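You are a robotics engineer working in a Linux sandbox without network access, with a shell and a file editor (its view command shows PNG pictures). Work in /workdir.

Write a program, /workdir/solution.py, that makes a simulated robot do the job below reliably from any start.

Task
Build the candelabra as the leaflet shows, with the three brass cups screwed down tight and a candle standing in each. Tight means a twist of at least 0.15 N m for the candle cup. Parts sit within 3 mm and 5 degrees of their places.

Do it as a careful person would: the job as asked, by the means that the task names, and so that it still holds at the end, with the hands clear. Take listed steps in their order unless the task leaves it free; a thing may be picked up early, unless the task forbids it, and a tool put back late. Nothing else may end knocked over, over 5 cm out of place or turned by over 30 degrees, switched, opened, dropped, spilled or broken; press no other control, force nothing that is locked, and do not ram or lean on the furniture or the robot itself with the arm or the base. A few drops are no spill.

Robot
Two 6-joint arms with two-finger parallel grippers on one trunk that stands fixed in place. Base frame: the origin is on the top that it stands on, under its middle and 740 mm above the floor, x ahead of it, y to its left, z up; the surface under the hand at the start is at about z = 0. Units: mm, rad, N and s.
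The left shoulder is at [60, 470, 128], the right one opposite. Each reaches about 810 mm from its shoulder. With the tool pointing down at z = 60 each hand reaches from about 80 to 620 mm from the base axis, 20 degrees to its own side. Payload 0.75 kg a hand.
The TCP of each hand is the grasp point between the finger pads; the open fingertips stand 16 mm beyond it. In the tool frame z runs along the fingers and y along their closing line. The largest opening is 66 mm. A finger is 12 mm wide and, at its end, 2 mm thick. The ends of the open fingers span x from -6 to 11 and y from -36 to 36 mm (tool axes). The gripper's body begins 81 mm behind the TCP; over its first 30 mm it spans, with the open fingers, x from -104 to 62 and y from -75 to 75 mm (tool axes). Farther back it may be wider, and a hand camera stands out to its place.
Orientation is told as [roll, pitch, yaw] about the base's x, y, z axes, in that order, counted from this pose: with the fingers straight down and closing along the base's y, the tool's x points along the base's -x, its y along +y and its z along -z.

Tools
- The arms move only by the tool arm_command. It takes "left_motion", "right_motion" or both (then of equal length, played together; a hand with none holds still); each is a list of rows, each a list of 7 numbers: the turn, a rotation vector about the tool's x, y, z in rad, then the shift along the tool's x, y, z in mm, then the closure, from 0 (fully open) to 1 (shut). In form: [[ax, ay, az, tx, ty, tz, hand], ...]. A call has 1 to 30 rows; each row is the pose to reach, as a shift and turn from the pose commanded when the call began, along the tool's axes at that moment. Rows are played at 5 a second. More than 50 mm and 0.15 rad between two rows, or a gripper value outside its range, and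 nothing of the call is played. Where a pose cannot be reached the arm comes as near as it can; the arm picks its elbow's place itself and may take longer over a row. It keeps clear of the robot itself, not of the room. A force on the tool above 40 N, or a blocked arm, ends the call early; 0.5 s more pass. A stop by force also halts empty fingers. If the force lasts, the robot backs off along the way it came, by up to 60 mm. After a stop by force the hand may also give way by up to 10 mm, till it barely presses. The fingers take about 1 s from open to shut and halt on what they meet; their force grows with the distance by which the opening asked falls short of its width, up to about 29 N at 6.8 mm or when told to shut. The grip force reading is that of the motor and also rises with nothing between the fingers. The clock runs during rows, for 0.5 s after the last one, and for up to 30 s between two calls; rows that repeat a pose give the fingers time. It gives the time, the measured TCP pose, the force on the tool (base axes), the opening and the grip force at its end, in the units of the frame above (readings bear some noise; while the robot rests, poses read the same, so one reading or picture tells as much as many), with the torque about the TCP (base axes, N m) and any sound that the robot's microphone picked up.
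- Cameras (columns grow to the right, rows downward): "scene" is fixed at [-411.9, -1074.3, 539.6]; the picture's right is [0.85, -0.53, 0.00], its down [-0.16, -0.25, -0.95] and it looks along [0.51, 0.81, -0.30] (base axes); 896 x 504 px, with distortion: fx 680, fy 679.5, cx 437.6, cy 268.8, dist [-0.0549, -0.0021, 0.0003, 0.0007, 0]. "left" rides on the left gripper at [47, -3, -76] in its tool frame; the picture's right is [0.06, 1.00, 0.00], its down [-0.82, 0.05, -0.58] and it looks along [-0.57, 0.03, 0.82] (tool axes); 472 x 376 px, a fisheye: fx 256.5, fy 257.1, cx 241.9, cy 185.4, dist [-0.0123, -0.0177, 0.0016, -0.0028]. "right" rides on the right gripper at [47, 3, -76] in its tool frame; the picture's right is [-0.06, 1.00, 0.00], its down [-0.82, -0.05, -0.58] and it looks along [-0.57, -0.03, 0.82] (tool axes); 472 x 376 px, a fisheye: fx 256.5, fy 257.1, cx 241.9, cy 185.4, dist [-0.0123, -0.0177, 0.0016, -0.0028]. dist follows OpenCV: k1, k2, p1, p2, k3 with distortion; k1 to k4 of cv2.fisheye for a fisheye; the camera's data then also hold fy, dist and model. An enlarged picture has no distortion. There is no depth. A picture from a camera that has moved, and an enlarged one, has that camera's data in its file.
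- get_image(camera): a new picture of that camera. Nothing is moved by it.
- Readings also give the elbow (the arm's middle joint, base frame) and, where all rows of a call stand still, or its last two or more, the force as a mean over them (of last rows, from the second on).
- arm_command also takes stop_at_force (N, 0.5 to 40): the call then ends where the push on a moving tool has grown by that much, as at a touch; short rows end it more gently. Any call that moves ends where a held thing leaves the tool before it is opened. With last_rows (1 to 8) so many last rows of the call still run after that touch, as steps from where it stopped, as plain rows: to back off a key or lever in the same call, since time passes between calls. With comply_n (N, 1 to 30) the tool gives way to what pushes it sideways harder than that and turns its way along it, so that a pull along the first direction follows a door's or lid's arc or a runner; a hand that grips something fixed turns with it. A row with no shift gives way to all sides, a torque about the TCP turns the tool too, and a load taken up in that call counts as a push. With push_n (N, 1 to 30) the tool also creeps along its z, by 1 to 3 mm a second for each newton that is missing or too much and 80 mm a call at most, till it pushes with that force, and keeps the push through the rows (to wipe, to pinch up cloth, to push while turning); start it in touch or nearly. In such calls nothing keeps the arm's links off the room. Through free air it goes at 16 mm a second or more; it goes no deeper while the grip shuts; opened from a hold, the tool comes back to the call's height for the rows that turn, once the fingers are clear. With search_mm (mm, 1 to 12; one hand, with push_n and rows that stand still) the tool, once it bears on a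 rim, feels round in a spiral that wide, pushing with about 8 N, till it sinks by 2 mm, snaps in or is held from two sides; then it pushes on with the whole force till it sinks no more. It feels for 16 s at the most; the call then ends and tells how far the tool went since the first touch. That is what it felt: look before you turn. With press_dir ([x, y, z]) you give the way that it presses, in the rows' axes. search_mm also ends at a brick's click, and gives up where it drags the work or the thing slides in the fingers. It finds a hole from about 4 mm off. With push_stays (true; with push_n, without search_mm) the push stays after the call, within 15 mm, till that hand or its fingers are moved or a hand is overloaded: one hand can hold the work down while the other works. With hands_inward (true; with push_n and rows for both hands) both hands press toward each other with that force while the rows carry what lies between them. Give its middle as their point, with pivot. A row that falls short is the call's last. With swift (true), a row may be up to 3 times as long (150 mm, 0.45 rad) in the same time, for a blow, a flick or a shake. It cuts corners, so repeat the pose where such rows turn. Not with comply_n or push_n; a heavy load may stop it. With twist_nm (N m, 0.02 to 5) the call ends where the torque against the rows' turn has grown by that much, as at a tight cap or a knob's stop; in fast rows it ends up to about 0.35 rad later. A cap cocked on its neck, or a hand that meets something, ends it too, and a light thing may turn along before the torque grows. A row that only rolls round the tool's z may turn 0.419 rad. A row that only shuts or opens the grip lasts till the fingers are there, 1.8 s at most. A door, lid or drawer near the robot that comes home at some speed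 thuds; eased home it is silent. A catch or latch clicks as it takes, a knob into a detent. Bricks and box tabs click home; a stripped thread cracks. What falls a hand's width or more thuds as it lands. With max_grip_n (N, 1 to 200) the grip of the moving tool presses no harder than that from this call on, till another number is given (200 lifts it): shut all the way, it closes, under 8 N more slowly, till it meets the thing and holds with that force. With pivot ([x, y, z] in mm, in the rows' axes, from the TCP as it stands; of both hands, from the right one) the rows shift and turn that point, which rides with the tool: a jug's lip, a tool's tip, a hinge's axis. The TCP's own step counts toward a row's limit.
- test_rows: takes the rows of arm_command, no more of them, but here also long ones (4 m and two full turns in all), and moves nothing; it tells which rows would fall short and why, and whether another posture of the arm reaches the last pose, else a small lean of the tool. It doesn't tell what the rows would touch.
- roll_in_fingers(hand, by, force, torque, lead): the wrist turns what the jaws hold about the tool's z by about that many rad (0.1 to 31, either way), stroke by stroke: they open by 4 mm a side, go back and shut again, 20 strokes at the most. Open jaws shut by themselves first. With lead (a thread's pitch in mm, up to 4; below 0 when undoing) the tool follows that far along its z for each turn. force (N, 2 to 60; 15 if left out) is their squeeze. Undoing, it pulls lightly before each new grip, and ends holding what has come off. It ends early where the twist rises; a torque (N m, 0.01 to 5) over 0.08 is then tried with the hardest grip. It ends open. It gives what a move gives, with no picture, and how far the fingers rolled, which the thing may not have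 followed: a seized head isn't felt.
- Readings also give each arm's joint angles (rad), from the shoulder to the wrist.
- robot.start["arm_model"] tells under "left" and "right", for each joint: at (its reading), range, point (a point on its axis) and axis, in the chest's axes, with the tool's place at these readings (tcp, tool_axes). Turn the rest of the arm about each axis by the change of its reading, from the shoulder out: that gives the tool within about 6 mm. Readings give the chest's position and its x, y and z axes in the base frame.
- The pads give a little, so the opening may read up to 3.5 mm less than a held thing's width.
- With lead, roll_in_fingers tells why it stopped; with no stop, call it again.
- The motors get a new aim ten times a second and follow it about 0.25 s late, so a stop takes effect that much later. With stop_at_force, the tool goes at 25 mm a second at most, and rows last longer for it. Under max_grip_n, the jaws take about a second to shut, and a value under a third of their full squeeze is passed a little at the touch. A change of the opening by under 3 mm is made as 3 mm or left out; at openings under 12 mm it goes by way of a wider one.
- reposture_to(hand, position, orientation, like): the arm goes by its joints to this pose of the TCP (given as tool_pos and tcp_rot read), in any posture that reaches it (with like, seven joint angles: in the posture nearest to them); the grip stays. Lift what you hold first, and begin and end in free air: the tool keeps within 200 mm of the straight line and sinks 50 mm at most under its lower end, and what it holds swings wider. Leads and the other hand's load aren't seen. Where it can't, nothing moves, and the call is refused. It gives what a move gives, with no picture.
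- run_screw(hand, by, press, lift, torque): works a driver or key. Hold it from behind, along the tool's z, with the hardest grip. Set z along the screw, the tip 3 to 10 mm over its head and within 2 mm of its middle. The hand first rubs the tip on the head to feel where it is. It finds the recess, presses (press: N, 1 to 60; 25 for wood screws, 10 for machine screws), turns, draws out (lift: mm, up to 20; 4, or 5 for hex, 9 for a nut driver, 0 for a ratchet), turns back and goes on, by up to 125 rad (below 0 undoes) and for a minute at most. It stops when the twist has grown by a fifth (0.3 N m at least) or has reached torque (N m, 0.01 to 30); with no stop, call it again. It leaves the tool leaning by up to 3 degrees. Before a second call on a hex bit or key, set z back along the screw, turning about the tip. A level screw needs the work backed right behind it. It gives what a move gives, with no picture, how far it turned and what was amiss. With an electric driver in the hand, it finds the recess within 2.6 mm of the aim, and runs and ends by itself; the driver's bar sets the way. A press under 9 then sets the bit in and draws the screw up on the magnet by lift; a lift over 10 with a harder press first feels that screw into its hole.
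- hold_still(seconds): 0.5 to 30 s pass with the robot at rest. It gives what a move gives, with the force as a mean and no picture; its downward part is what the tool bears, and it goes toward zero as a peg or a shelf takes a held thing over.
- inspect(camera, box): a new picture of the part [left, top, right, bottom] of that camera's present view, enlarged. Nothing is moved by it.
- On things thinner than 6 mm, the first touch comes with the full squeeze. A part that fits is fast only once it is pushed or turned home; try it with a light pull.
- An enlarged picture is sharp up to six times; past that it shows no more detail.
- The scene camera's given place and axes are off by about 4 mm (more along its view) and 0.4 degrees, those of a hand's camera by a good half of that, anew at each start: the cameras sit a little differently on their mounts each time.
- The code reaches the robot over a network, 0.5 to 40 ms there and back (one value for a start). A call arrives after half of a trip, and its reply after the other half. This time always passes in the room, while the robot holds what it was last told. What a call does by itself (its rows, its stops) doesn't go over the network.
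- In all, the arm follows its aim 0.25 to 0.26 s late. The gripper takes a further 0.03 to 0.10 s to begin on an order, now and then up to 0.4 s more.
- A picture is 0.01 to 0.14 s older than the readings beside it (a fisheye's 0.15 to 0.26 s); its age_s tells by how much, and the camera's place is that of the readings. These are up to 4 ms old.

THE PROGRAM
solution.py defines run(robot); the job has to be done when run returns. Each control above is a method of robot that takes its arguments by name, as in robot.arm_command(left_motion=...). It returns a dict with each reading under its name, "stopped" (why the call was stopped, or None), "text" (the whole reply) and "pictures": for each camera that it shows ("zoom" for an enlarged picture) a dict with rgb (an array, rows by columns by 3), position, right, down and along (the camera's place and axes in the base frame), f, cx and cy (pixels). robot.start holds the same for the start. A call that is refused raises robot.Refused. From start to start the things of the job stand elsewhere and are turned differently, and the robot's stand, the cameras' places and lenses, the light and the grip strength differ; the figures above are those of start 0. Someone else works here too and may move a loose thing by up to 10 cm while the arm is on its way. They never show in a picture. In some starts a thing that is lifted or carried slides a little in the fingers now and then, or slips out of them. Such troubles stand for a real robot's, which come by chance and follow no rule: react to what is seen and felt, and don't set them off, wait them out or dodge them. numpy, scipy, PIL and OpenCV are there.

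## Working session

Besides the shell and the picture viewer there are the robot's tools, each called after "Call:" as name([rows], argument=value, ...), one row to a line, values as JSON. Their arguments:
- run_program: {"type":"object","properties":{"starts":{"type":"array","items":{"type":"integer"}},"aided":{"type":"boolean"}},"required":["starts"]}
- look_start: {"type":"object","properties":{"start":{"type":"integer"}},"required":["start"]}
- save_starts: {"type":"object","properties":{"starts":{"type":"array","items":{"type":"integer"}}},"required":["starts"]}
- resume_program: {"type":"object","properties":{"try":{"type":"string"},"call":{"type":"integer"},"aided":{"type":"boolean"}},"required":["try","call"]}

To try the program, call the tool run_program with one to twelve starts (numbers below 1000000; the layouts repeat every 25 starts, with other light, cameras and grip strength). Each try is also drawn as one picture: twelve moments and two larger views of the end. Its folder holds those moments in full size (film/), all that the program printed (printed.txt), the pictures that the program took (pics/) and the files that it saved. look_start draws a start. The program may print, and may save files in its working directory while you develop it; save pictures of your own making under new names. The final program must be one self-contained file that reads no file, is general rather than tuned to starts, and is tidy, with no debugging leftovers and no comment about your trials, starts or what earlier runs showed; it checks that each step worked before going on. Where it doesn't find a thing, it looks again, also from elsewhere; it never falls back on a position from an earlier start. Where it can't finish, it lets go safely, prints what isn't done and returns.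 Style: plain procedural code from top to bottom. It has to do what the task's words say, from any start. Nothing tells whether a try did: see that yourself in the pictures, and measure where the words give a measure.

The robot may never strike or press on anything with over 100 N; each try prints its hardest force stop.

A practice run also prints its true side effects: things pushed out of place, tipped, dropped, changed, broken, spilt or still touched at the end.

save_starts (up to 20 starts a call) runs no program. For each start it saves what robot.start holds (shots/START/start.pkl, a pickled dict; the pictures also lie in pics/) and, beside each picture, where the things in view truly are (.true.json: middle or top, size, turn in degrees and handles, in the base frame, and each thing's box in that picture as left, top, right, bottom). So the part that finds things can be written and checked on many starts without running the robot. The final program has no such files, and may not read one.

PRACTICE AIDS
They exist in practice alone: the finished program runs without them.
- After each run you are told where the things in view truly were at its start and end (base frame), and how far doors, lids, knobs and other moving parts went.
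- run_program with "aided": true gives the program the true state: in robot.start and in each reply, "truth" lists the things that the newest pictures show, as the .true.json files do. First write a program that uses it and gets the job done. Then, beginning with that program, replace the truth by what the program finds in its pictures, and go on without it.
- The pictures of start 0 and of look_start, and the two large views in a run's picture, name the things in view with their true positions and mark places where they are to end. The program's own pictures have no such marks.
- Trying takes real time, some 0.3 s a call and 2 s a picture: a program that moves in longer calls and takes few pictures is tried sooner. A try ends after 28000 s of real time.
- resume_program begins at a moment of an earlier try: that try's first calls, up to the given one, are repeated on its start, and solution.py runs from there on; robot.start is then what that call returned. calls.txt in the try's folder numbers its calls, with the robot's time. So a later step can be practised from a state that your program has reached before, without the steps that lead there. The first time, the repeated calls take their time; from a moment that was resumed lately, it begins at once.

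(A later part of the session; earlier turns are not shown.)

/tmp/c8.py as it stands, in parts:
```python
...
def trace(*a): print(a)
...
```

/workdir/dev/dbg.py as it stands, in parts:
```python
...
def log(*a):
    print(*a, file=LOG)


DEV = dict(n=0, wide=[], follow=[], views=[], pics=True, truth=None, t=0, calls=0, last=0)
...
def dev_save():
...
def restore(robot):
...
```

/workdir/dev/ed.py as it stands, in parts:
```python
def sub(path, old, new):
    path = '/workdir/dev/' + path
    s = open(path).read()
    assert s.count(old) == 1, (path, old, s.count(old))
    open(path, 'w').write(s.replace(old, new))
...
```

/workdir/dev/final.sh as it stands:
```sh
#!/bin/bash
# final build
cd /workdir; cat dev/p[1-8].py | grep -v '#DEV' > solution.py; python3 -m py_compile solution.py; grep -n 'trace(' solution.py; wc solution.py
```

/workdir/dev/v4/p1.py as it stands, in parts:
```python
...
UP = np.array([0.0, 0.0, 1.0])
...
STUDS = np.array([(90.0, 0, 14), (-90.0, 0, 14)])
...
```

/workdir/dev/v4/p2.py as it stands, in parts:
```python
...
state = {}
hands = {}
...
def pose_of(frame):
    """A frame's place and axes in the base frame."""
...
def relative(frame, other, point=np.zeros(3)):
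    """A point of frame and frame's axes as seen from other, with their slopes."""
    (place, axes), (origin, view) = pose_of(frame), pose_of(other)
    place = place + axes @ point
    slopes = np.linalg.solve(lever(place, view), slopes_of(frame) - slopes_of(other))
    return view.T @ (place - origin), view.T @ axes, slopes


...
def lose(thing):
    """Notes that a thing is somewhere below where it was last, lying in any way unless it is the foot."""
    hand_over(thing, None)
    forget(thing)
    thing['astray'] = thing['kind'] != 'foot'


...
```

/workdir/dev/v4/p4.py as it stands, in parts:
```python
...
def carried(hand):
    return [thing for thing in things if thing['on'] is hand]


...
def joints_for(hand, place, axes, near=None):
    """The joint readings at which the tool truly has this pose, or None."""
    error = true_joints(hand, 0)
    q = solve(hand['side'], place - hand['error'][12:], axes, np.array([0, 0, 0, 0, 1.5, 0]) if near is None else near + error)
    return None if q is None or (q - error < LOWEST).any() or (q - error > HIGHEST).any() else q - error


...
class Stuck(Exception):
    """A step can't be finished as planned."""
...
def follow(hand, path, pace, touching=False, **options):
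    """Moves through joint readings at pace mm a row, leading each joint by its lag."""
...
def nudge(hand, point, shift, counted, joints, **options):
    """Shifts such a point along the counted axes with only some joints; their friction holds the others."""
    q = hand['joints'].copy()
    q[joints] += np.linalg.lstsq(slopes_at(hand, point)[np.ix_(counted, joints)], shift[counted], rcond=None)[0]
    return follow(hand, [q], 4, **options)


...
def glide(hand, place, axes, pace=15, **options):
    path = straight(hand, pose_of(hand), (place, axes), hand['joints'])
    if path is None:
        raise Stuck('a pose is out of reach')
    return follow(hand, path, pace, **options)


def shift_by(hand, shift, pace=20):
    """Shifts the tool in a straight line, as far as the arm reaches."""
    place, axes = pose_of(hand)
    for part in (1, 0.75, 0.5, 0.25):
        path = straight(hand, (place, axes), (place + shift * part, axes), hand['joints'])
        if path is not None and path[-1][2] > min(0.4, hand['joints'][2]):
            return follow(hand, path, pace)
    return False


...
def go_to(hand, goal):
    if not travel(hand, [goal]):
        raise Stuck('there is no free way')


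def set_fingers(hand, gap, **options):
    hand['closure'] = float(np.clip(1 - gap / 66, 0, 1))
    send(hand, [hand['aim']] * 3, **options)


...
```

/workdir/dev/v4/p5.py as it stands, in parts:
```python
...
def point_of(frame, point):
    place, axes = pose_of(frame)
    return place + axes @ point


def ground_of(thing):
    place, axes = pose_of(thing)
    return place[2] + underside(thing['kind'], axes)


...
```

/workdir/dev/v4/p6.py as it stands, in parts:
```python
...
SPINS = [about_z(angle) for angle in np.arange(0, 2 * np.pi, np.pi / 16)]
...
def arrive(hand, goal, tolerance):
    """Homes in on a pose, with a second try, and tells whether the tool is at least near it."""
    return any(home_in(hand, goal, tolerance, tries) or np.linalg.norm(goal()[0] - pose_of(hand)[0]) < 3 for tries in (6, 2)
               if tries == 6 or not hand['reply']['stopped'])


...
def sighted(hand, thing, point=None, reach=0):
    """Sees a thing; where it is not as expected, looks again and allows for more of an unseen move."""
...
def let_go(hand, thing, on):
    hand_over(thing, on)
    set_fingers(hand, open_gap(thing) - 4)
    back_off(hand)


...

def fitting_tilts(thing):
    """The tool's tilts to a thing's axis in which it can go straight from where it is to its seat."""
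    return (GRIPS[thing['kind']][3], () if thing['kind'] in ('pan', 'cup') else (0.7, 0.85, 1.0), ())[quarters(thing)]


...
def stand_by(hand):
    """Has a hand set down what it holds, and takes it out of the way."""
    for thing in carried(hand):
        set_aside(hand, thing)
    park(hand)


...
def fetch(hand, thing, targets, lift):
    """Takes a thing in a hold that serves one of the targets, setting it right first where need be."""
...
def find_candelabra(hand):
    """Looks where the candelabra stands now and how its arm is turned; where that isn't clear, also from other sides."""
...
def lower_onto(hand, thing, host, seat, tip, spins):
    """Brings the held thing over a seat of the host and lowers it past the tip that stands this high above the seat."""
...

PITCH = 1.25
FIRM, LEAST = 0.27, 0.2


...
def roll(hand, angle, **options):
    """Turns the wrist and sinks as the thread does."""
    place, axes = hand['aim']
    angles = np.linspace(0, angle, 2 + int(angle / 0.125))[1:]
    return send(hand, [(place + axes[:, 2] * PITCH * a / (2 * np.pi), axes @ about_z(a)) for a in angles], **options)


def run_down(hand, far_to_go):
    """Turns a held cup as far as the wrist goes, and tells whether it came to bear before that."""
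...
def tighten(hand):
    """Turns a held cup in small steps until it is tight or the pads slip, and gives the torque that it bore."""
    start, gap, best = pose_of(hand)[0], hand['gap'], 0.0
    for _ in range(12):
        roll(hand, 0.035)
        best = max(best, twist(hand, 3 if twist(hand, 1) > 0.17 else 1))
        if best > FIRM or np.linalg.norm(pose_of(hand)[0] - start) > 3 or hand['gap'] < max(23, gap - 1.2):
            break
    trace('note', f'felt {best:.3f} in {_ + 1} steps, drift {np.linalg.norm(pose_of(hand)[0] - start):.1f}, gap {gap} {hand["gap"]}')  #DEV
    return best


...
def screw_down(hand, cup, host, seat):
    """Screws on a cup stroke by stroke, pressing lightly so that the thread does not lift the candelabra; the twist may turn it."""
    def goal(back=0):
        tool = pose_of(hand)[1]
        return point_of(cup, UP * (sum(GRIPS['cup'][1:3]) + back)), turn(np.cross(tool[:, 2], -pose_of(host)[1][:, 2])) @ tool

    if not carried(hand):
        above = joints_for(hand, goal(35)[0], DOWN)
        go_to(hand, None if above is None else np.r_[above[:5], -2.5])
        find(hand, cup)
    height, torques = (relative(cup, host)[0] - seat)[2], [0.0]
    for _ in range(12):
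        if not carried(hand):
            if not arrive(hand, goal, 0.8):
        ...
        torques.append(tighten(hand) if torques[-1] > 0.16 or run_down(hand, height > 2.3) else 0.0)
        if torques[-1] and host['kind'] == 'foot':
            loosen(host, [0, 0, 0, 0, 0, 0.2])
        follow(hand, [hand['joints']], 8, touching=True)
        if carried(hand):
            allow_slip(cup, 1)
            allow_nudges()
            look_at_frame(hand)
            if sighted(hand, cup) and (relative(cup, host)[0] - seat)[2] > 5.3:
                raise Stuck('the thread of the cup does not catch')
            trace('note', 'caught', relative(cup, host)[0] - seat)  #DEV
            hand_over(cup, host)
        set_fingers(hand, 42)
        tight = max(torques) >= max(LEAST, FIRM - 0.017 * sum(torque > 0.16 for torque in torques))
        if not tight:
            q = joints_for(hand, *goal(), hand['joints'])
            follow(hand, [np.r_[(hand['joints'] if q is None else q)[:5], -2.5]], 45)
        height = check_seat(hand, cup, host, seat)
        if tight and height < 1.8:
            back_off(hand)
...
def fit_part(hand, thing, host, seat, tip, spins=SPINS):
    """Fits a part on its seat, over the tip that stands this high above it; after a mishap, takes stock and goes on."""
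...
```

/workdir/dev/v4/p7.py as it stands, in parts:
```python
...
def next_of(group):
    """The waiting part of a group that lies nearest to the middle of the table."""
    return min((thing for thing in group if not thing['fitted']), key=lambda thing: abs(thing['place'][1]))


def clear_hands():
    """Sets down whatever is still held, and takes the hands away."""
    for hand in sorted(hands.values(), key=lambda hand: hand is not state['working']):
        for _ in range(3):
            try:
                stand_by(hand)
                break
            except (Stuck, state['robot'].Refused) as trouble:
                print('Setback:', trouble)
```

View /tmp/pm.png

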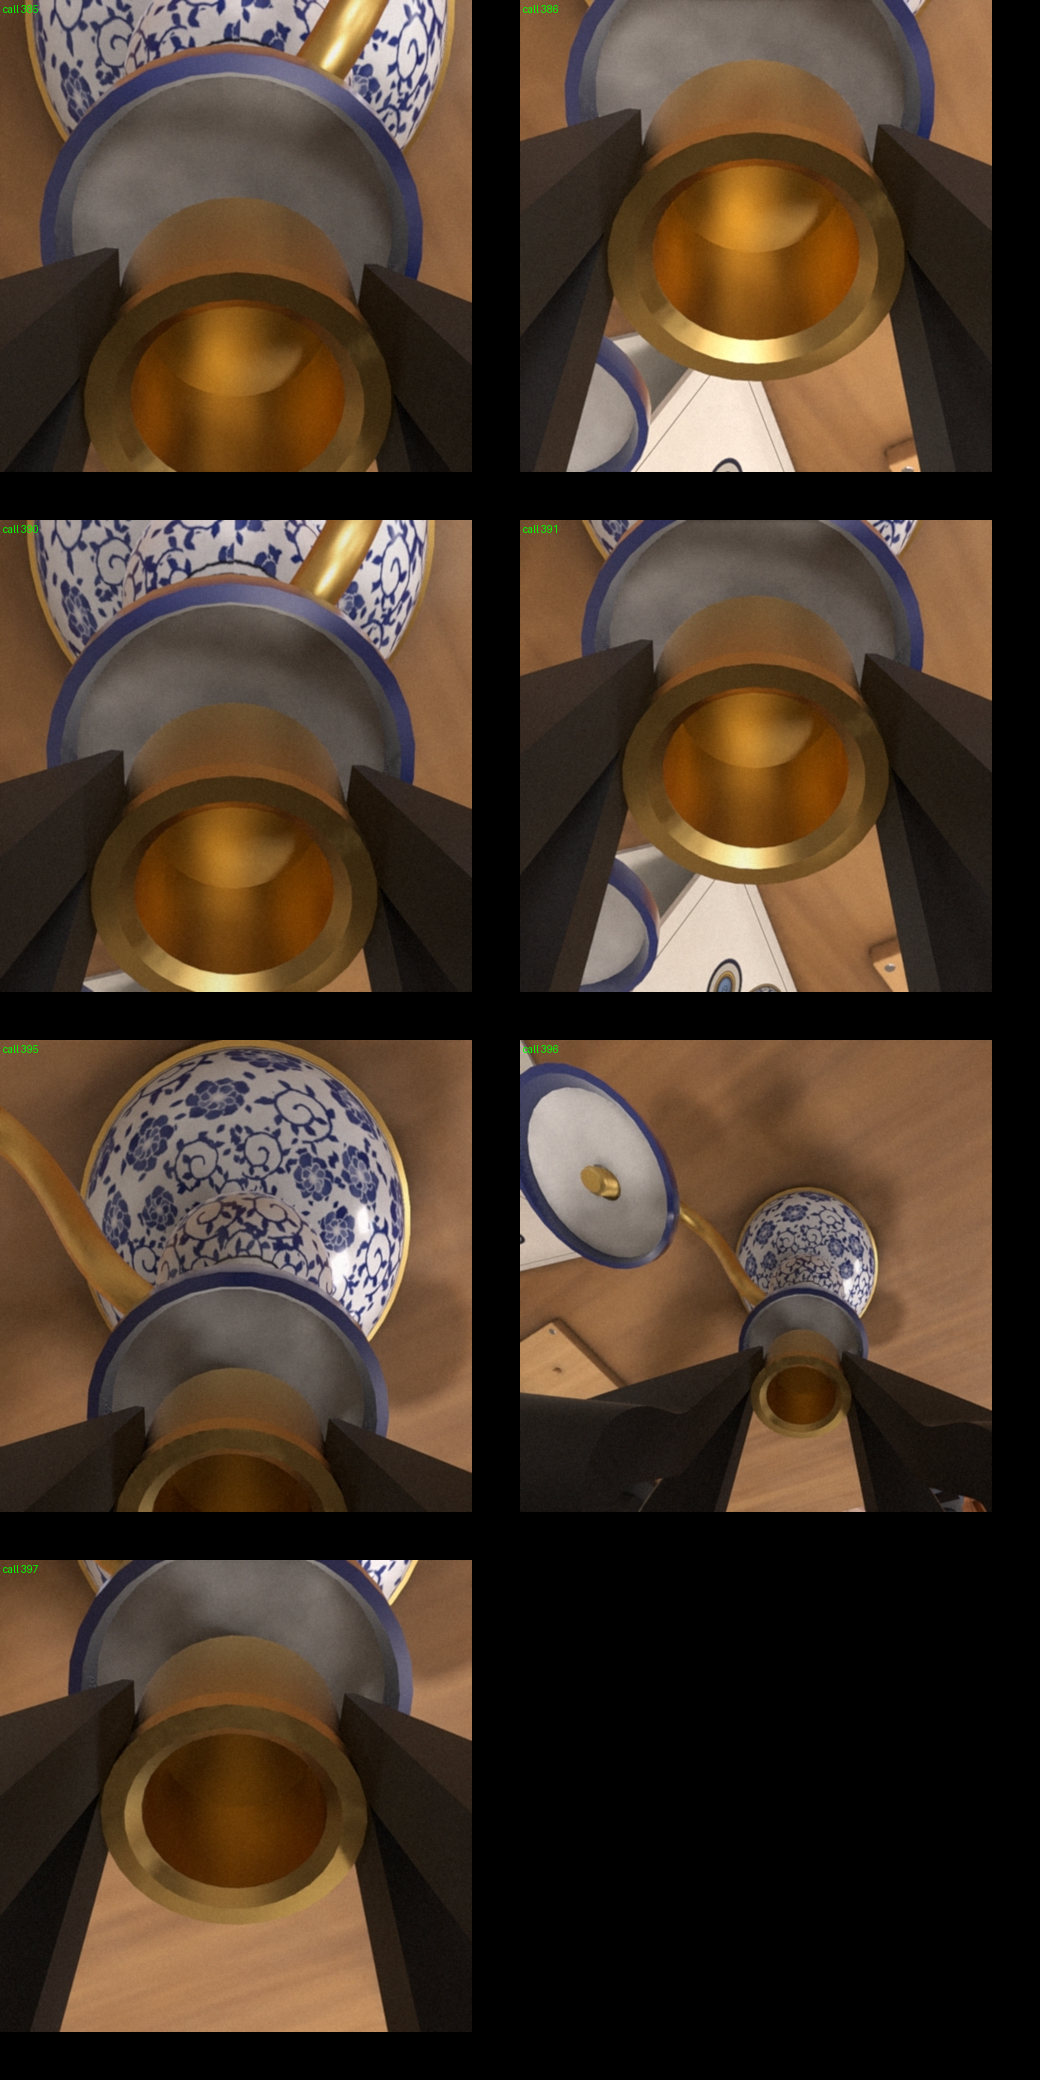

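```bash
cd /workdir; grep -l "does not catch\|does not run down" runs/*/log.txt runs/*/printed.txt; grep -n "does not catch\|does not run down" runs/*/log.txt runs/*/printed.txt | head -20
python3 - <<'EOF'
import glob,re
import numpy as np
rows=[]
for f in sorted(glob.glob('/workdir/runs/0[3-4]*/log.txt')):
    L=open(f).read().splitlines()
    for i,l in enumerate(L):
        if ' caught ' in l:
            v=[float(x) for x in re.findall(r'-?\d+\.\d*',l.split('caught')[1])]
            pre=[x for x in L[max(0,i-25):i] if '  offset' in x]
            o=[float(x) for x in re.findall(r'-?\d+\.\d*',pre[-1].split('offset')[1])][:3] if pre else [np.nan]*3
            nxt=[x for x in L[i:i+200] if 'placed cup' in x][:6]
            ps=[[float(x) for x in re.findall(r'-?\d+\.\d*',n.split('placed cup')[1])][2] for n in nxt]
            rows.append((f.split('/')[3],o[2]+7.6,v[2],np.hypot(v[0],v[1]),ps))
for r in rows[-70:]: print(r[0],'before %.1f after %.1f aside %.1f'%r[1:4],r[4])
a=np.array([r[1:4] for r in rows]); print(len(a),np.nanmean(a,0),np.nanstd(a,0),np.nanmax(a,0))
p=np.array([r[4][0] for r in rows if r[4]]); print(p.mean(),p.std(),p.max())
EOF
```

```text
runs/051_start144/printed.txt
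runs/051_start144/printed.txt:3:Setback: the thread of the cup does not catch
031_start44 before 4.8 after 3.7 aside 2.1 [3.2, 2.2, 1.4, 0.6, 3.4, 2.5]
031_start44 before 6.0 after 4.8 aside 1.5 [3.4, 2.5, 1.5, 0.5, 2.8, 1.9]
031_start44 before 5.0 after 3.9 aside 1.9 [2.8, 1.9, 0.8, 0.2]
032_start4 before 5.0 after 4.2 aside 1.3 [3.2, 2.4, 1.4, 0.6]
032_start4 before 5.2 after 4.5 aside 1.3 [2.9, 1.8, 0.9, 0.4]
032_start5 before 4.9 after 3.7 aside 1.5 [3.2, 2.1, 1.4, 0.5]
032_start5 before 5.2 after 4.6 aside 2.1 [3.0, 1.6, 0.9, 0.3]
033_start46 before 5.0 after 3.9 aside 1.6 [3.2, 2.3, 1.2, 0.3, 3.0, 2.4]
033_start46 before 5.3 after 4.0 aside 1.6 [3.0, 2.4, 1.6, 0.4, 2.8, 1.6]
033_start46 before 5.6 after 4.2 aside 2.9 [2.8, 1.6, 0.7, 0.1]
033_start47 before 5.1 after 3.9 aside 1.2 [3.0, 2.3, 1.5, 0.5, 3.2, 2.3]
033_start47 before 5.0 after 4.0 aside 1.8 [3.2, 2.3, 1.6, 0.3, 2.8, 1.9]
033_start47 before 5.2 after 4.0 aside 1.2 [2.8, 1.9, 1.1, 0.2]
033_start48 before 5.0 after 3.8 aside 1.4 [3.2, 2.4, 1.4, 0.4, 3.2, 2.4]
033_start48 before 5.3 after 4.1 aside 1.5 [3.2, 2.4, 1.4, 0.2, 3.1, 1.8]
033_start48 before 5.3 after 5.0 aside 3.2 [3.1, 1.8, 0.8, 0.5]
033_start49 before 5.9 after 3.9 aside 1.3 [3.1, 2.1, 1.4, 0.5, 0.6, 2.8]
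033_start49 before 5.2 after 4.4 aside 2.6 [2.8, 1.5, 0.8, 0.4, 3.0, 2.0]
033_start49 before 5.2 after 4.0 aside 1.4 [3.0, 2.0, 1.2, 0.5]
033_start50 before 5.1 after 4.1 aside 1.4 [3.1, 2.3, 1.6, 0.7, 3.3, 2.3]
033_start50 before 5.0 after 4.2 aside 1.7 [3.3, 2.3, 1.6, 0.5, 3.2, 2.0]
033_start50 before 5.3 after 4.6 aside 3.5 [3.2, 2.0, 1.0, 0.2]
033_start51 before 4.9 after 3.9 aside 1.4 [3.3, 2.5, 1.5, 0.6, 0.8, 2.9]
033_start51 before 6.9 after 3.8 aside 3.3 [2.9, 1.6, 0.9, 0.2, 3.4, 2.2]
033_start51 before 5.7 after 4.3 aside 1.5 [3.4, 2.2, 1.5, 0.4]
033_start53 before 4.7 after 3.7 aside 1.1 [3.1, 2.2, 1.1, 0.5, 2.6, 1.5]
033_start53 before 4.9 after 4.4 aside 2.1 [2.6, 1.5, 0.7, 0.3, 2.9, 2.0]
033_start53 before 4.8 after 4.0 aside 1.4 [2.9, 2.0, 1.1, 0.2]
033_start56 before 5.1 after 3.7 aside 1.2 [3.1, 2.2, 1.2, 0.4, 3.0, 2.1]
033_start56 before 5.1 after 4.1 aside 1.8 [3.0, 2.1, 1.2, 0.0, 3.1, 1.9]
033_start56 before 5.6 after 4.8 aside 1.4 [3.1, 1.9, 0.9, 0.4]
033_start58 before 5.7 after 4.1 aside 1.3 [3.4, 2.6, 1.7, 1.0, 0.3, 2.8]
033_start58 before 4.5 after 3.5 aside 1.6 [2.8, 2.0, 1.3, 0.1, 3.1]
033_start58 before 5.8 after 4.9 aside 1.9 [3.1, 2.0, 1.0, 0.4]
033_start59 before 5.0 after 3.5 aside 1.4 [3.1, 2.3, 1.3, 0.3, 3.4, 2.4]
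033_start59 before 5.2 after 4.1 aside 1.7 [3.4, 2.4, 1.7, 0.5, 3.0, 1.8]
033_start59 before 5.5 after 5.1 aside 3.2 [3.0, 1.8, 0.8, 0.4]
035_start11 before 5.8 after 3.8 aside 1.0 [3.2, 2.3, 1.5, 0.4, 3.0, 1.9]
035_start11 before 6.2 after 4.2 aside 1.7 [3.0, 1.9, 1.3, 0.1]
035_start11 before 4.3 after 3.7 aside 2.2 [2.4, 1.7, 0.9, 0.2]
035_start6 before 4.8 after 2.9 aside 1.1 [3.0, 2.0, 1.3, 0.8, 2.9]
035_start6 before 5.1 after 4.0 aside 1.3 [2.9, 2.1, 1.2, 0.8, 0.7]
035_start6 before 4.7 after 4.4 aside 2.6 [2.8, 1.7, 0.8, 0.4]
035_start8 before 4.9 after 4.1 aside 1.2 [2.8, 1.9, 1.1, 0.5]
035_start8 before 5.3 after 4.0 aside 1.5 [2.7, 1.7, 1.1, 0.1, 0.2]
035_start8 before 5.1 after 4.6 aside 2.4 [2.8, 1.6, 0.8, 0.3]
035_start9 before 5.0 after 4.2 aside 1.5 [3.2, 2.2, 1.3, 0.6, 0.7, 3.3]
035_start9 before 5.4 after 4.4 aside 1.9 [3.3, 2.4, 1.5, 0.6, 3.0, 1.8]
035_start9 before 5.5 after 4.8 aside 2.4 [3.0, 1.8, 0.7, 0.1]
046_start103 before 4.9 after 3.9 aside 1.3 [3.1, 2.2, 1.4, 0.3, 3.0, 2.0]
046_start103 before 4.9 after 3.8 aside 1.4 [3.0, 2.0, 1.3, 0.1, 2.9, 1.6]
046_start103 before 5.0 after 4.6 aside 2.7 [2.9, 1.6, 0.8, 0.2]
046_start105 before 5.2 after 3.9 aside 1.6 [3.0, 2.3, 1.4, 0.5, 3.0, 1.8]
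046_start105 before 4.9 after 4.7 aside 3.1 [3.0, 1.8, 0.9, 0.4, 3.3, 2.4]
046_start105 before 5.6 after 4.5 aside 1.3 [3.3, 2.4, 1.3, 0.3]
046_start44 before 4.9 after 3.9 aside 1.7 [3.3, 2.5, 1.5, 0.6, 3.6, 2.4]
046_start44 before 5.2 after 4.6 aside 1.7 [3.6, 2.4, 1.6, 0.7, 3.0, 1.9]
046_start44 before 5.1 after 4.2 aside 1.4 [3.0, 1.9, 1.0, 0.3]
047_start105 before 5.1 after 3.8 aside 1.6 [3.0, 2.1, 1.4, 0.6, 0.7]
048_start44 before 4.9 after 3.8 aside 1.4 [3.3, 2.4, 1.5, 0.8, 0.6]
049_start105 before 5.2 after 3.9 aside 1.6 [3.1, 2.3, 1.4, 0.5]
61 [5.19672131 4.13278689 1.77693563] [0.41526891 0.40840406 0.60857917] [6.9        5.1        3.54400903]
3.059016393442623 0.21453499021450326 3.6
```

```bash
cd /workdir; cat > solution.py <<'EOF'


def run(robot):
    def show(r):
        print('t', r['t'], r['stopped'], 'F', r['left_ft_force'], 'gap', r['left_finger_gap'], r['left_tool_pos'])
    show(robot.hold_still(seconds=0.5))
    for step in [-5] * 6 + [10] * 3:
        show(robot.arm_command(left_motion=[[0, 0, 0, 0, 0, step, 1]]))
        r = robot.get_image(camera='scene')
        print([(t['name'], t['centre'], t.get('tilt')) for t in r.get('truth') or [] if t['name'] == 'candelabra foot'])
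EOF
```

```text
(no output)
```

Call:
resume_program(try="051_start144", call=397, aided=true)

```text
start 144: the program ran to its end; ended at 506 s after 19 calls; force stops 0; side effects: cand cup is still touched; picture: runs/053_start144/film.png
truly, at the start (base frame, mm): candelabra foot middle [224.0, 141.0, 83.0], turned -126.0 degrees; china stem middle [195.0, -200.0, 50.0], turned 180.0 degrees; brass collar middle [214.0, -325.0, 19.0], turned 169.0 degrees; brass arm middle [270.0, -260.0, 42.0], turned -90.0 degrees; drip pan middle [198.0, 485.0, 19.0], turned 180.0 degrees; dinner candle middle [365.0, -235.0, 78.0], turned 180.0 degrees; drip pan middle [222.0, 383.0, 19.0], turned 178.0 degrees; dinner candle middle [365.0, -295.0, 78.0], turned 180.0 degrees; drip pan middle [198.0, 315.0, 19.0], turned 180.0 degrees; dinner candle middle [365.0, -355.0, 78.0], turned 180.0 degrees; candle cup middle [282.0, 485.0, 30.0], turned 180.0 degrees; candle cup middle [282.0, 400.0, 30.0], turned 180.0 degrees; candle cup middle [282.0, 315.0, 30.0], turned 180.0 degrees; leaflet middle [484.0, 345.0, 133.0], turned -105.0 degrees
truly, at the end (base frame, mm): candelabra foot middle [249.0, 40.0, 83.0], turned -146.0 degrees; china stem middle [249.0, 39.0, 72.0], turned -122.0 degrees; brass collar middle [250.0, 40.0, 116.0], turned -62.0 degrees; brass arm middle [249.0, 40.0, 126.0], turned 27.0 degrees; drip pan middle [329.0, 81.0, 144.0], turned 58.0 degrees; dinner candle middle [365.0, -235.0, 78.0], turned 180.0 degrees; drip pan middle [170.0, -2.0, 144.0], turned 92.0 degrees; dinner candle middle [365.0, -295.0, 78.0], turned 180.0 degrees; drip pan middle [250.0, 39.0, 160.0], turned 162.0 degrees; dinner candle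 middle [365.0, -355.0, 78.0], turned 180.0 degrees; candle cup middle [282.0, 485.0, 30.0], turned 180.0 degrees; candle cup middle [282.0, 400.0, 30.0], turned 180.0 degrees; candle cup middle [249.0, 39.0, 179.0], turned -45.0 degrees; leaflet middle [484.0, 345.0, 133.0], turned -105.0 degrees
t 499.1 None F [-0.5, 0.8, -2.6] gap 28.0 [253.8, 47.2, 195.8]
t 499.8 None F [-7.0, 12.5, -14.8] gap 28.0 [253.7, 47.9, 196.1]
[('candelabra foot', [249.0, 39.0, 83.0], 0)]
t 500.5 None F [-8.2, 15.5, -19.4] gap 28.0 [253.1, 48.6, 197.1]
[('candelabra foot', [249.0, 41.0, 84.0], 1)]
t 501.3 None F [-7.7, 16.0, -19.7] gap 28.0 [253.7, 48.4, 202.4]
[('candelabra foot', [249.0, 40.0, 89.0], 1)]
t 502.0 None F [-7.5, 16.2, -19.5] gap 28.0 [253.8, 47.5, 207.4]
[('candelabra foot', [249.0, 39.0, 94.0], 1)]
t 502.8 None F [-7.4, 15.3, -19.6] gap 28.0 [254.4, 46.9, 212.1]
[('candelabra foot', [250.0, 39.0, 99.0], 1)]
t 503.5 None F [-7.7, 14.3, -20.3] gap 28.0 [254.6, 46.6, 217.1]
[('candelabra foot', [250.0, 38.0, 104.0], 1)]
t 504.2 None F [3.1, -5.2, -8.0] gap 28.0 [254.7, 45.7, 207.1]
[('candelabra foot', [250.0, 38.0, 94.0], 1)]
t 504.9 None F [6.9, -13.2, 2.2] gap 28.0 [254.4, 46.4, 197.4]
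[('candelabra foot', [249.0, 39.0, 84.0], 1)]
t 505.7 None F [4.3, -7.8, 6.8] gap 28.0 [253.7, 48.5, 196.6]
[('candelabra foot', [249.0, 40.0, 83.0], 0)]
```

```bash
cd /workdir/dev; cat ed.py; python3 - <<'EOF'
from ed import sub
sub('p6.py', """    angles = np.linspace(0, angle, 2 + int(angle / 0.125))[1:]""", """    angles = np.linspace(0, angle, 2 + int(abs(angle) / 0.125))[1:]""")
sub('p6.py', '''"""Turns the wrist and sinks as the thread does."""''', '''"""Turns the wrist, and sinks or rises as the thread does."""''')
sub('p6.py', """PITCH = 1.25
FIRM, LEAST = 0.27, 0.2
""", """# The thread's pitch, how high over its seat a cup seems at most after a stroke that caught, and the torques aimed at and accepted.
PITCH, CAUGHT = 1.25, 5.3
FIRM, LEAST = 0.27, 0.2
""")
sub('p6.py', """    for _ in range(12):
        if not carried(hand):
            if not arrive(hand, goal, 0.8):
                raise Stuck('the hand does not get to the cup')
            set_fingers(hand, 0)
            nudge(hand, pose_of(hand)[0], -2.5 * UP, [2], [1], touching=True)
            trace('rolled', hand)  #DEV
""", """    for stroke in range(12):
        if not carried(hand):
            if not arrive(hand, goal, 0.8):
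                raise Stuck('the hand does not get to the cup')
            set_fingers(hand, 0)
            press()
            trace('rolled', hand)  #DEV
""")
sub('p6.py', """            if sighted(hand, cup) and (relative(cup, host)[0] - seat)[2] > 5.3:
                raise Stuck('the thread of the cup does not catch')
            trace('note', 'caught', relative(cup, host)[0] - seat)  #DEV
""", """            if sighted(hand, cup) and (relative(cup, host)[0] - seat)[2] > CAUGHT and stroke < 2:
                trace('note', 'AGAIN', relative(cup, host)[0] - seat)  #DEV
                roll(hand, -2.5 - hand['joints'][5])
                press()
                continue
            trace('note', 'caught', relative(cup, host)[0] - seat)  #DEV
""")
sub('p6.py', """-pose_of(host)[1][:, 2])) @ tool

""", """-pose_of(host)[1][:, 2])) @ tool

    def press():
        nudge(hand, pose_of(hand)[0], -2.5 * UP, [2], [1], touching=True)

""")
sub('p6.py', '''    """Screws on a cup stroke by stroke, pressing lightly so that the thread does not lift the candelabra; the twist may turn it."""
''', '''    """Screws on a cup stroke by stroke, pressing lightly so that the thread does not lift the candelabra; the twist may turn it.

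    A first stroke that seems not to have caught is undone and made anew, since pulling on a caught cup would lift it all.
    """
''')
sub('p6.py', '''def fitting_tilts(thing):''', '''def put_down_here(hand, thing):
    """Lowers the held thing right where it is until something bears it; a first short step takes up the joints' friction."""
    shift_by(hand, -4 * UP, 4, touching=True)
    shift_by(hand, -(ground_of(thing) + 3) * UP, 4, touching=True, stop_at_force=15)
    let_go(hand, thing, None)
    lose(thing)


def fitting_tilts(thing):''')
sub('p4.py', """def shift_by(hand, shift, pace=20):""", """def shift_by(hand, shift, pace=20, **options):""")
sub('p4.py', """            return follow(hand, path, pace)
    return False""", """            return follow(hand, path, pace, **options)
    return False""")
sub('p7.py', '''    """Sets down whatever is still held, and takes the hands away."""
    for hand in sorted(hands.values(), key=lambda hand: hand is not state['working']):
        for _ in range(3):
            try:
                stand_by(hand)
''', '''    """Sets down whatever is still held, on free table or else right where it is, and takes the hands away."""
    for hand in sorted(hands.values(), key=lambda hand: hand is not state['working']):
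        for attempt in range(4):
            try:
                for thing in carried(hand) if attempt > 1 else ():
                    put_down_here(hand, thing)
                stand_by(hand)
''')
EOF
cat > x11.py <<'EOF'


def run(robot):
    """every first stroke is taken as doubtful"""
    restore(robot)
    left, right = hands['left'], hands['right']
    kit = state['kit']
    (foot, stem, collar, arm), pans, cups, candles = kit[:4], kit[4:7], kit[7:10], kit[10:]
    globals().update(CAUGHT=0)
    try:
        for host, seat in ((foot, UP * 153), (arm, STUDS[0]), (arm, STUDS[1])):
            fit_part(left, next_of(cups), host, seat + UP * 5.4, 7.6)
        print('DONE')
    except Exception as trouble:
        import traceback
        log(traceback.format_exc())
        print('FAILED', repr(trouble))
    finally:
        dev_save()
    clear_hands()
EOF
cd ..; bash dev/build.sh x11; grep -n "def screw_down" -A52 dev/p6.py
```

```text
def sub(path, old, new):
    path = '/workdir/dev/' + path
    s = open(path).read()
    assert s.count(old) == 1, (path, old, s.count(old))
    open(path, 'w').write(s.replace(old, new))
def between(path, start, end, new):
    path = '/workdir/dev/' + path
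    s = open(path).read()
    assert s.count(start) == 1, (path, start, s.count(start))
    i = s.index(start); j = len(s) if end is None else s.index(end, i)
    open(path, 'w').write(s[:i] + new + s[j:])
489:def screw_down(hand, cup, host, seat):
490-    """Screws on a cup stroke by stroke, pressing lightly so that the thread does not lift the candelabra; the twist may turn it.
491-
492-    A first stroke that seems not to have caught is undone and made anew, since pulling on a caught cup would lift it all.
493-    """
494-    def goal(back=0):
495-        tool = pose_of(hand)[1]
496-        return point_of(cup, UP * (sum(GRIPS['cup'][1:3]) + back)), turn(np.cross(tool[:, 2], -pose_of(host)[1][:, 2])) @ tool
497-
498-    def press():
499-        nudge(hand, pose_of(hand)[0], -2.5 * UP, [2], [1], touching=True)
500-
501-    if not carried(hand):
502-        above = joints_for(hand, goal(35)[0], DOWN)
503-        go_to(hand, None if above is None else np.r_[above[:5], -2.5])
504-        find(hand, cup)
505-    height, torques = (relative(cup, host)[0] - seat)[2], [0.0]
506-    for stroke in range(12):
507-        if not carried(hand):
508-            if not arrive(hand, goal, 0.8):
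509-                raise Stuck('the hand does not get to the cup')
510-            set_fingers(hand, 0)
511-            press()
512-            trace('rolled', hand)  #DEV
513-        torques.append(tighten(hand) if torques[-1] > 0.16 or run_down(hand, height > 2.3) else 0.0)
514-        if torques[-1] and host['kind'] == 'foot':
515-            loosen(host, [0, 0, 0, 0, 0, 0.2])
516-        follow(hand, [hand['joints']], 8, touching=True)
517-        if carried(hand):
518-            allow_slip(cup, 1)
519-            allow_nudges()
520-            look_at_frame(hand)
521-            if sighted(hand, cup) and (relative(cup, host)[0] - seat)[2] > CAUGHT and stroke < 2:
522-                trace('note', 'AGAIN', relative(cup, host)[0] - seat)  #DEV
523-                roll(hand, -2.5 - hand['joints'][5])
524-                press()
525-                continue
526-            trace('note', 'caught', relative(cup, host)[0] - seat)  #DEV
527-            hand_over(cup, host)
528-        set_fingers(hand, 42)
529-        tight = max(torques) >= max(LEAST, FIRM - 0.017 * sum(torque > 0.16 for torque in torques))
530-        if not tight:
531-            q = joints_for(hand, *goal(), hand['joints'])
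532-            follow(hand, [np.r_[(hand['joints'] if q is None else q)[:5], -2.5]], 45)
533-        height = check_seat(hand, cup, host, seat)
534-        if tight and height < 1.8:
535-            back_off(hand)
536-            return
537-        if tight or not cup['fitted']:
538-            raise Stuck('the cup does not run down its thread')
539-    raise Stuck('the cup does not get tight')
540-
541-
```

Call:
resume_program(try="046_start105", call=342, aided=true)

```text
start 105: the program ran to its end; ended at 1052 s after 406 calls; force stops 0; side effects: none; picture: runs/054_start105/film.png
truly, at the start (base frame, mm): candelabra foot middle [242.0, 139.0, 83.0], turned -84.0 degrees; china stem middle [195.0, -200.0, 50.0], turned 180.0 degrees; brass collar middle [193.0, -282.0, 19.0], turned 178.0 degrees; brass arm middle [270.0, -260.0, 42.0], turned -90.0 degrees; drip pan middle [198.0, 485.0, 19.0], turned 180.0 degrees; dinner candle middle [365.0, -235.0, 78.0], turned 180.0 degrees; drip pan middle [198.0, 400.0, 19.0], turned 180.0 degrees; dinner candle middle [365.0, -295.0, 78.0], turned 180.0 degrees; drip pan middle [198.0, 315.0, 19.0], turned 180.0 degrees; dinner candle middle [365.0, -355.0, 78.0], turned 180.0 degrees; candle cup middle [282.0, 485.0, 30.0], turned 180.0 degrees; candle cup middle [282.0, 400.0, 30.0], turned 180.0 degrees; candle cup middle [282.0, 315.0, 30.0], turned 180.0 degrees; leaflet middle [510.0, 407.0, 133.0], turned -91.0 degrees
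truly, at the end (base frame, mm): candelabra foot middle [327.0, 58.0, 83.0], turned -106.0 degrees; china stem middle [328.0, 57.0, 71.0], turned 46.0 degrees; brass collar middle [327.0, 58.0, 116.0], turned -119.0 degrees; brass arm middle [327.0, 58.0, 125.0], turned 178.0 degrees; drip pan middle [238.0, 60.0, 143.0], turned -163.0 degrees; dinner candle middle [365.0, -235.0, 78.0], turned 180.0 degrees; drip pan middle [417.0, 56.0, 143.0], turned -107.0 degrees; dinner candle middle [365.0, -295.0, 78.0], turned 180.0 degrees; drip pan middle [328.0, 58.0, 159.0], turned 101.0 degrees; dinner candle middle [365.0, -355.0, 78.0], turned 180.0 degrees; candle cup middle [282.0, 485.0, 30.0], turned 180.0 degrees; candle cup middle [417.0, 55.0, 163.0], turned -167.0 degrees; candle cup middle [327.0, 58.0, 176.0], turned -167.0 degrees; leaflet middle [510.0, 407.0, 133.0], turned -91.0 degrees
Setback: the cup slipped out of the fingers
Setback: the cup was not found
Setback: there is no free way
Setback: there is no free way
Setback: there is no free way
Setback: there is no free way
Setback: there is no free way
FAILED Stuck('the cup could not be fitted')
```

```bash
cd /workdir; cp dev/final_v4.py solution.py; grep -nE 'AGAIN|caught|placed|TROUBLE|!!|felt|rolled|NEWKEY|grip ' runs/054_start105/log.txt | cut -c1-200 | head -70
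```

```text
2:[0] grip cup q0 cost 2.7 0.0
41:[444] AGAIN [ 1.4 -1.   3.9]
45:[467] AGAIN [ 0.7 -0.8  3.5]
49:[491] caught [ 1.1 -1.2  3.6]
53:[504] placed cup [ 0.1 -0.6  2.9] [ 0.2 -0.2] True
55:[508] rolled q5 -2.50 tcp[267.8  32.6 191.2] aim-read[ 0.9 -1.3  3.9] F[-4.6, 9.1, 2.0] tw0.01 gap28.5 grip29.1
59:[530] placed cup [ 0.  -0.5  2.1] [ 0.1 -0.1] True
66:[538] rolled q5 -2.50 tcp[268.4  32.1 191.2] aim-read[ 1.1 -0.9  4.2] F[0.2, 1.9, 6.2] tw0.00 gap28.5 grip28.9
70:[584] placed cup [ 0.2 -0.7  1. ] [ 0.2 -0.2] True
74:[589] rolled q5 -2.49 tcp[275.7  30.9 189.1] aim-read[ 0.9 -1.2  4.1] F[-2.2, 4.2, 6.1] tw-0.01 gap28.5 grip29.1
75:[625] felt 0.155 in 5 steps, drift 4.5, gap 28.1 28.1
79:[637] placed cup [ 0.2 -0.4  1.1] [ 0.1 -0. ] True
83:[643] rolled q5 -2.49 tcp[278.7  29.2 188.7] aim-read[ 0.9 -1.3  4.1] F[-6.9, 11.9, 0.0] tw-0.00 gap28.1 grip29.0
84:[660] felt 0.274 in 7 steps, drift 0.8, gap 28.1 28.1
88:[663] placed cup [ 0.  -0.5  0.4] [ 0.1 -0. ] True
89:[666] grip cup q0 cost 5.6 0.0
131:[711] AGAIN [ 1.8 -5.3  5.5]
135:[736] AGAIN [19.2  0.2  5. ]
136:[746] !! stopped in row 17 (left hand): the held thing left the tool; the commanded pose is now the measured one | 
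137:[746] TROUBLE the cup slipped out of the fingers
298:[992] TROUBLE the cup was not found
306:[1007] placed cup [-0.  -0.   2.8] [-0.4  0.1] True
307:[1007] TROUBLE there is no free way
315:[1017] placed cup [-0.  -0.1  2.6] [-0.3  0.1] True
316:[1017] TROUBLE there is no free way
324:[1027] placed cup [ 0.  -0.   2.7] [-0.1  0.1] True
325:[1027] TROUBLE there is no free way
333:[1037] placed cup [-0.  -0.1  2.4] [-0.1  0.1] True
334:[1037] TROUBLE there is no free way
342:[1047] placed cup [-0.  -0.   2.5] [-0.   0.1] True
343:[1047] TROUBLE there is no free way
```

View /workdir/runs/054_start105/film.png

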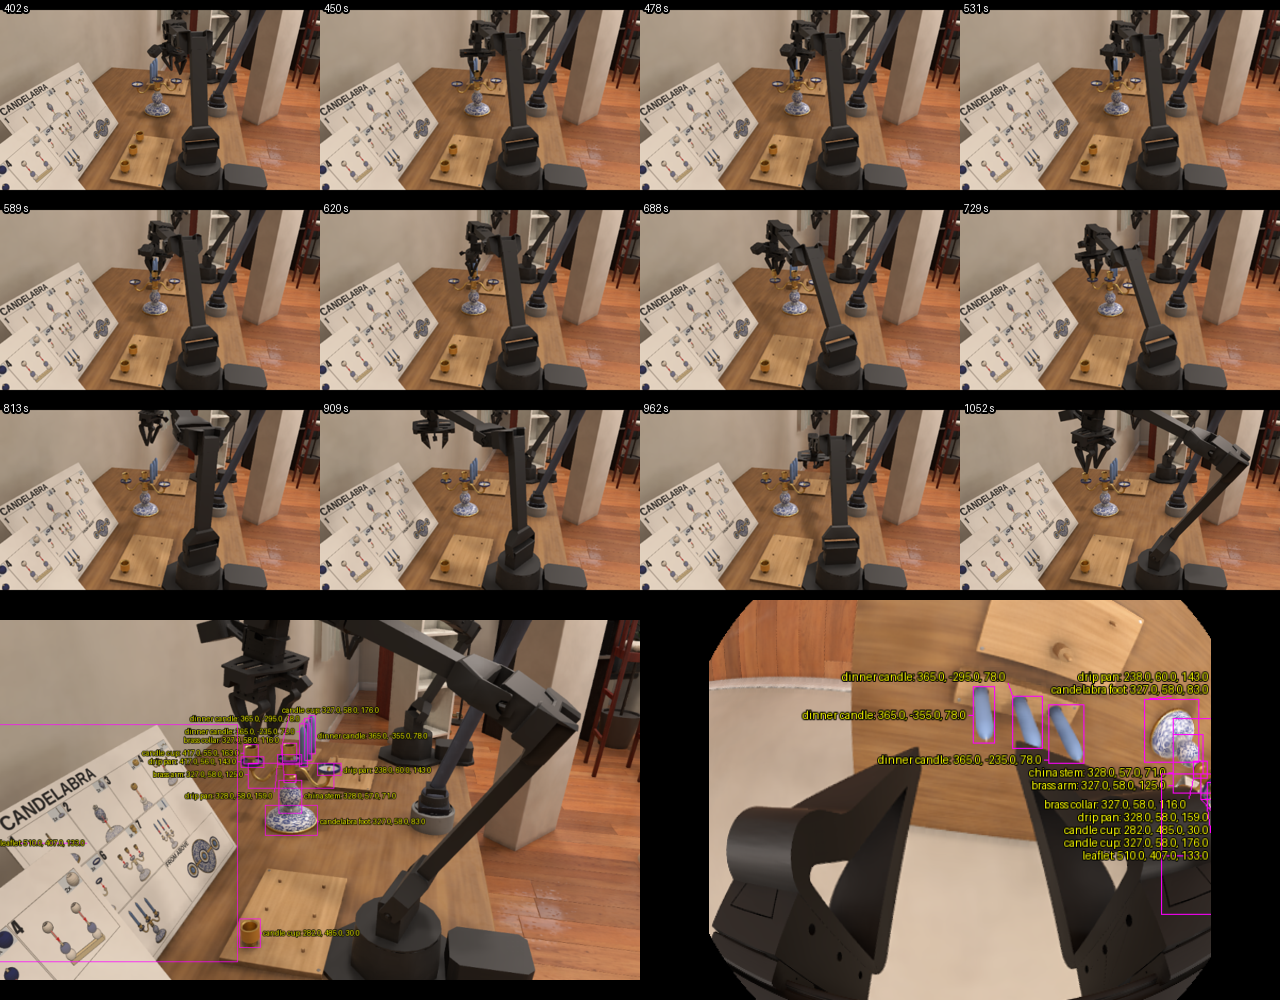

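```bash
cd /workdir/dev; cp v4/p6.py p6.py; python3 - <<'EOF'
from ed import sub
sub('p6.py', """            if sighted(hand, cup) and (relative(cup, host)[0] - seat)[2] > 5.3:
                raise Stuck('the thread of the cup does not catch')
""", """            sighted(hand, cup)
""")
sub('p6.py', '''    """Screws on a cup stroke by stroke, pressing lightly so that the thread does not lift the candelabra; the twist may turn it."""
''', '''    """Screws on a cup stroke by stroke, pressing lightly so that the thread does not lift the candelabra; the twist may turn it.

    The cup is let go after every stroke and judged as it stands; one that has caught is never pulled, as the rest would come along.
    """
''')
sub('p6.py', '''def fitting_tilts(thing):''', '''def put_down_here(hand, thing):
    """Lowers the held thing right where it is until something bears it; a first short step takes up the joints' friction."""
    shift_by(hand, -4 * UP, 4, touching=True)
    shift_by(hand, -(ground_of(thing) + 3) * UP, 4, touching=True, stop_at_force=15)
    let_go(hand, thing, None)
    lose(thing)


def fitting_tilts(thing):''')
EOF
diff v4/p6.py p6.py; diff v4/p4.py p4.py; diff v4/p7.py p7.py
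cat > x11.py <<'EOF'


def run(robot):
    """giving up: once with a cup in the air over the table, once with a cup fast on its thread"""
    restore(robot)
    left, right = hands['left'], hands['right']
    kit = state['kit']
    (foot, stem, collar, arm), pans, cups, candles = kit[:4], kit[4:7], kit[7:10], kit[10:]

    def refuse(hand, thing):
        raise Stuck('TEST no room')

    def show(what):
        r = left['reply']
        log(f"[{DEV['t']:.0f}] SHOW", what, r['left_tool_pos'], r['left_ft_force'], r['left_finger_gap'])

    plain = let_go

    def logged(hand, thing, on):
        show('before letting go, ground %.1f' % ground_of(thing))
        plain(hand, thing, on)

    globals().update(set_aside=refuse, let_go=logged)
    try:
        seat = UP * 158.4
        cup = next_of(cups)
        fetch(left, cup, [(point_of(foot, seat), axes) for axes in SPINS], 37.6)
        go_to(left, joints_for(left, np.array([300, 200, 190]), pose_of(left)[1]))
        show('in the air')
        clear_hands()
        show('cleared')
        find_candelabra(left)
        cup = next_of([c for c in cups if c is not cup])
        fetch(left, cup, [(point_of(foot, seat), axes) for axes in SPINS], 37.6)
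        lower_onto(left, cup, foot, seat, 7.6, SPINS)
        run_down(left, True)
        follow(left, [left['joints']], 8, touching=True)
        show('on the thread')
        clear_hands()
        show('cleared')
        print('DONE')
    except Exception as trouble:
        import traceback
        log(traceback.format_exc())
        print('FAILED', repr(trouble))
    finally:
        dev_save()
EOF
cd ..; bash dev/build.sh x11
```

```text
232a233,240
> def put_down_here(hand, thing):
>     """Lowers the held thing right where it is until something bears it; a first short step takes up the joints' friction."""
>     shift_by(hand, -4 * UP, 4, touching=True)
>     shift_by(hand, -(ground_of(thing) + 3) * UP, 4, touching=True, stop_at_force=15)
>     let_go(hand, thing, None)
>     lose(thing)
> 
> 
481c489,492
<     """Screws on a cup stroke by stroke, pressing lightly so that the thread does not lift the candelabra; the twist may turn it."""
---
>     """Screws on a cup stroke by stroke, pressing lightly so that the thread does not lift the candelabra; the twist may turn it.
> 
>     The cup is let go after every stroke and judged as it stands; one that has caught is never pulled, as the rest would come along.
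>     """
506,507c517
<             if sighted(hand, cup) and (relative(cup, host)[0] - seat)[2] > 5.3:
<                 raise Stuck('the thread of the cup does not catch')
---
>             sighted(hand, cup)
235c235
< def shift_by(hand, shift, pace=20):
---
> def shift_by(hand, shift, pace=20, **options):
241c241
<             return follow(hand, path, pace)
---
>             return follow(hand, path, pace, **options)
64c64
<     """Sets down whatever is still held, and takes the hands away."""
---
>     """Sets down whatever is still held, on free table or else right where it is, and takes the hands away."""
66c66
<         for _ in range(3):
---
>         for attempt in range(4):
67a68,69
>                 for thing in carried(hand) if attempt > 1 else ():
>                     put_down_here(hand, thing)
```

Call:
resume_program(try="046_start105", call=342, aided=true)

```text
start 105: the program ran to its end; ended at 502 s after 61 calls; force stops 0; side effects: none; picture: runs/055_start105/film.png
truly, at the start (base frame, mm): candelabra foot middle [242.0, 139.0, 83.0], turned -84.0 degrees; china stem middle [195.0, -200.0, 50.0], turned 180.0 degrees; brass collar middle [193.0, -282.0, 19.0], turned 178.0 degrees; brass arm middle [270.0, -260.0, 42.0], turned -90.0 degrees; drip pan middle [198.0, 485.0, 19.0], turned 180.0 degrees; dinner candle middle [365.0, -235.0, 78.0], turned 180.0 degrees; drip pan middle [198.0, 400.0, 19.0], turned 180.0 degrees; dinner candle middle [365.0, -295.0, 78.0], turned 180.0 degrees; drip pan middle [198.0, 315.0, 19.0], turned 180.0 degrees; dinner candle middle [365.0, -355.0, 78.0], turned 180.0 degrees; candle cup middle [282.0, 485.0, 30.0], turned 180.0 degrees; candle cup middle [282.0, 400.0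, 30.0], turned 180.0 degrees; candle cup middle [282.0, 315.0, 30.0], turned 180.0 degrees; leaflet middle [510.0, 407.0, 133.0], turned -91.0 degrees
truly, at the end (base frame, mm): candelabra foot middle [274.0, 46.0, 83.0], turned -80.0 degrees; china stem middle [274.0, 46.0, 72.0], turned 72.0 degrees; brass collar middle [273.0, 47.0, 116.0], turned -93.0 degrees; brass arm middle [274.0, 47.0, 125.0], turned -156.0 degrees; drip pan middle [193.0, 10.0, 144.0], turned -137.0 degrees; dinner candle middle [365.0, -235.0, 78.0], turned 180.0 degrees; drip pan middle [356.0, 84.0, 144.0], turned -80.0 degrees; dinner candle middle [365.0, -295.0, 78.0], turned 180.0 degrees; drip pan middle [275.0, 47.0, 160.0], turned 139.0 degrees; dinner candle middle [365.0, -355.0, 78.0], turned 180.0 degrees; candle cup middle [282.0, 485.0, 30.0], turned 180.0 degrees; candle cup middle [274.0, 46.0, 179.0], turned -31.0 degrees; candle cup middle [310.0, 202.0, 18.0], turned 179.0 degrees; leaflet middle [510.0, 407.0, 133.0], turned -91.0 degrees
Setback: TEST no room
Setback: TEST no room
Setback: TEST no room
Setback: TEST no room
DONE
```

```bash
cd /workdir; grep -E 'SHOW|!!' runs/055_start105/log.txt | cut -c1-220; bash dev/final.sh; cp solution.py dev/final_v5.py; mkdir -p dev/v5; cp dev/p[1-8].py dev/v5/; diff dev/final_v4.py solution.py | wc -l; python3 -m pyflakes solution.py 2>&1 | head
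```

```text
[422] SHOW in the air [307.5, 196.1, 191.5] [-4.6, 6.7, -4.4] 28.1
[432] SHOW before letting go, ground 1.3 [307.3, 193.4, 33.7] [-0.8, -0.1, 16.1] 28.1
[440] SHOW cleared [277.1, 401.4, 335.4] [2.1, -1.0, -4.2] 41.1
[487] SHOW on the thread [274.8, 36.6, 195.5] [1.5, -3.5, 1.5] 28.1
[491] !! stopped in row 10 (left hand): the force on the tool changed by as much as was asked; the commanded pose now lies on the row's line, as far along as the tool got | 
[491] SHOW before letting go, ground 148.2 [280.6, 33.6, 182.8] [-4.4, 9.1, -7.2] 24.4
[502] SHOW cleared [276.7, 402.2, 337.4] [5.1, -1.2, 4.1] 40.7
637:    samples = resample(np.zeros(6)) if np.trace(cov[:3, :3]) < 15 ** 2 else sample(picture, thing, centre - axes @ point, axes)
1117:        if any(np.linalg.norm(place - other) < 12 and np.trace(axes.T @ turned) > 2.8 for other, turned in checked):
 1996 13016 96559 solution.py
40
python3.13: No module named pyflakes
```

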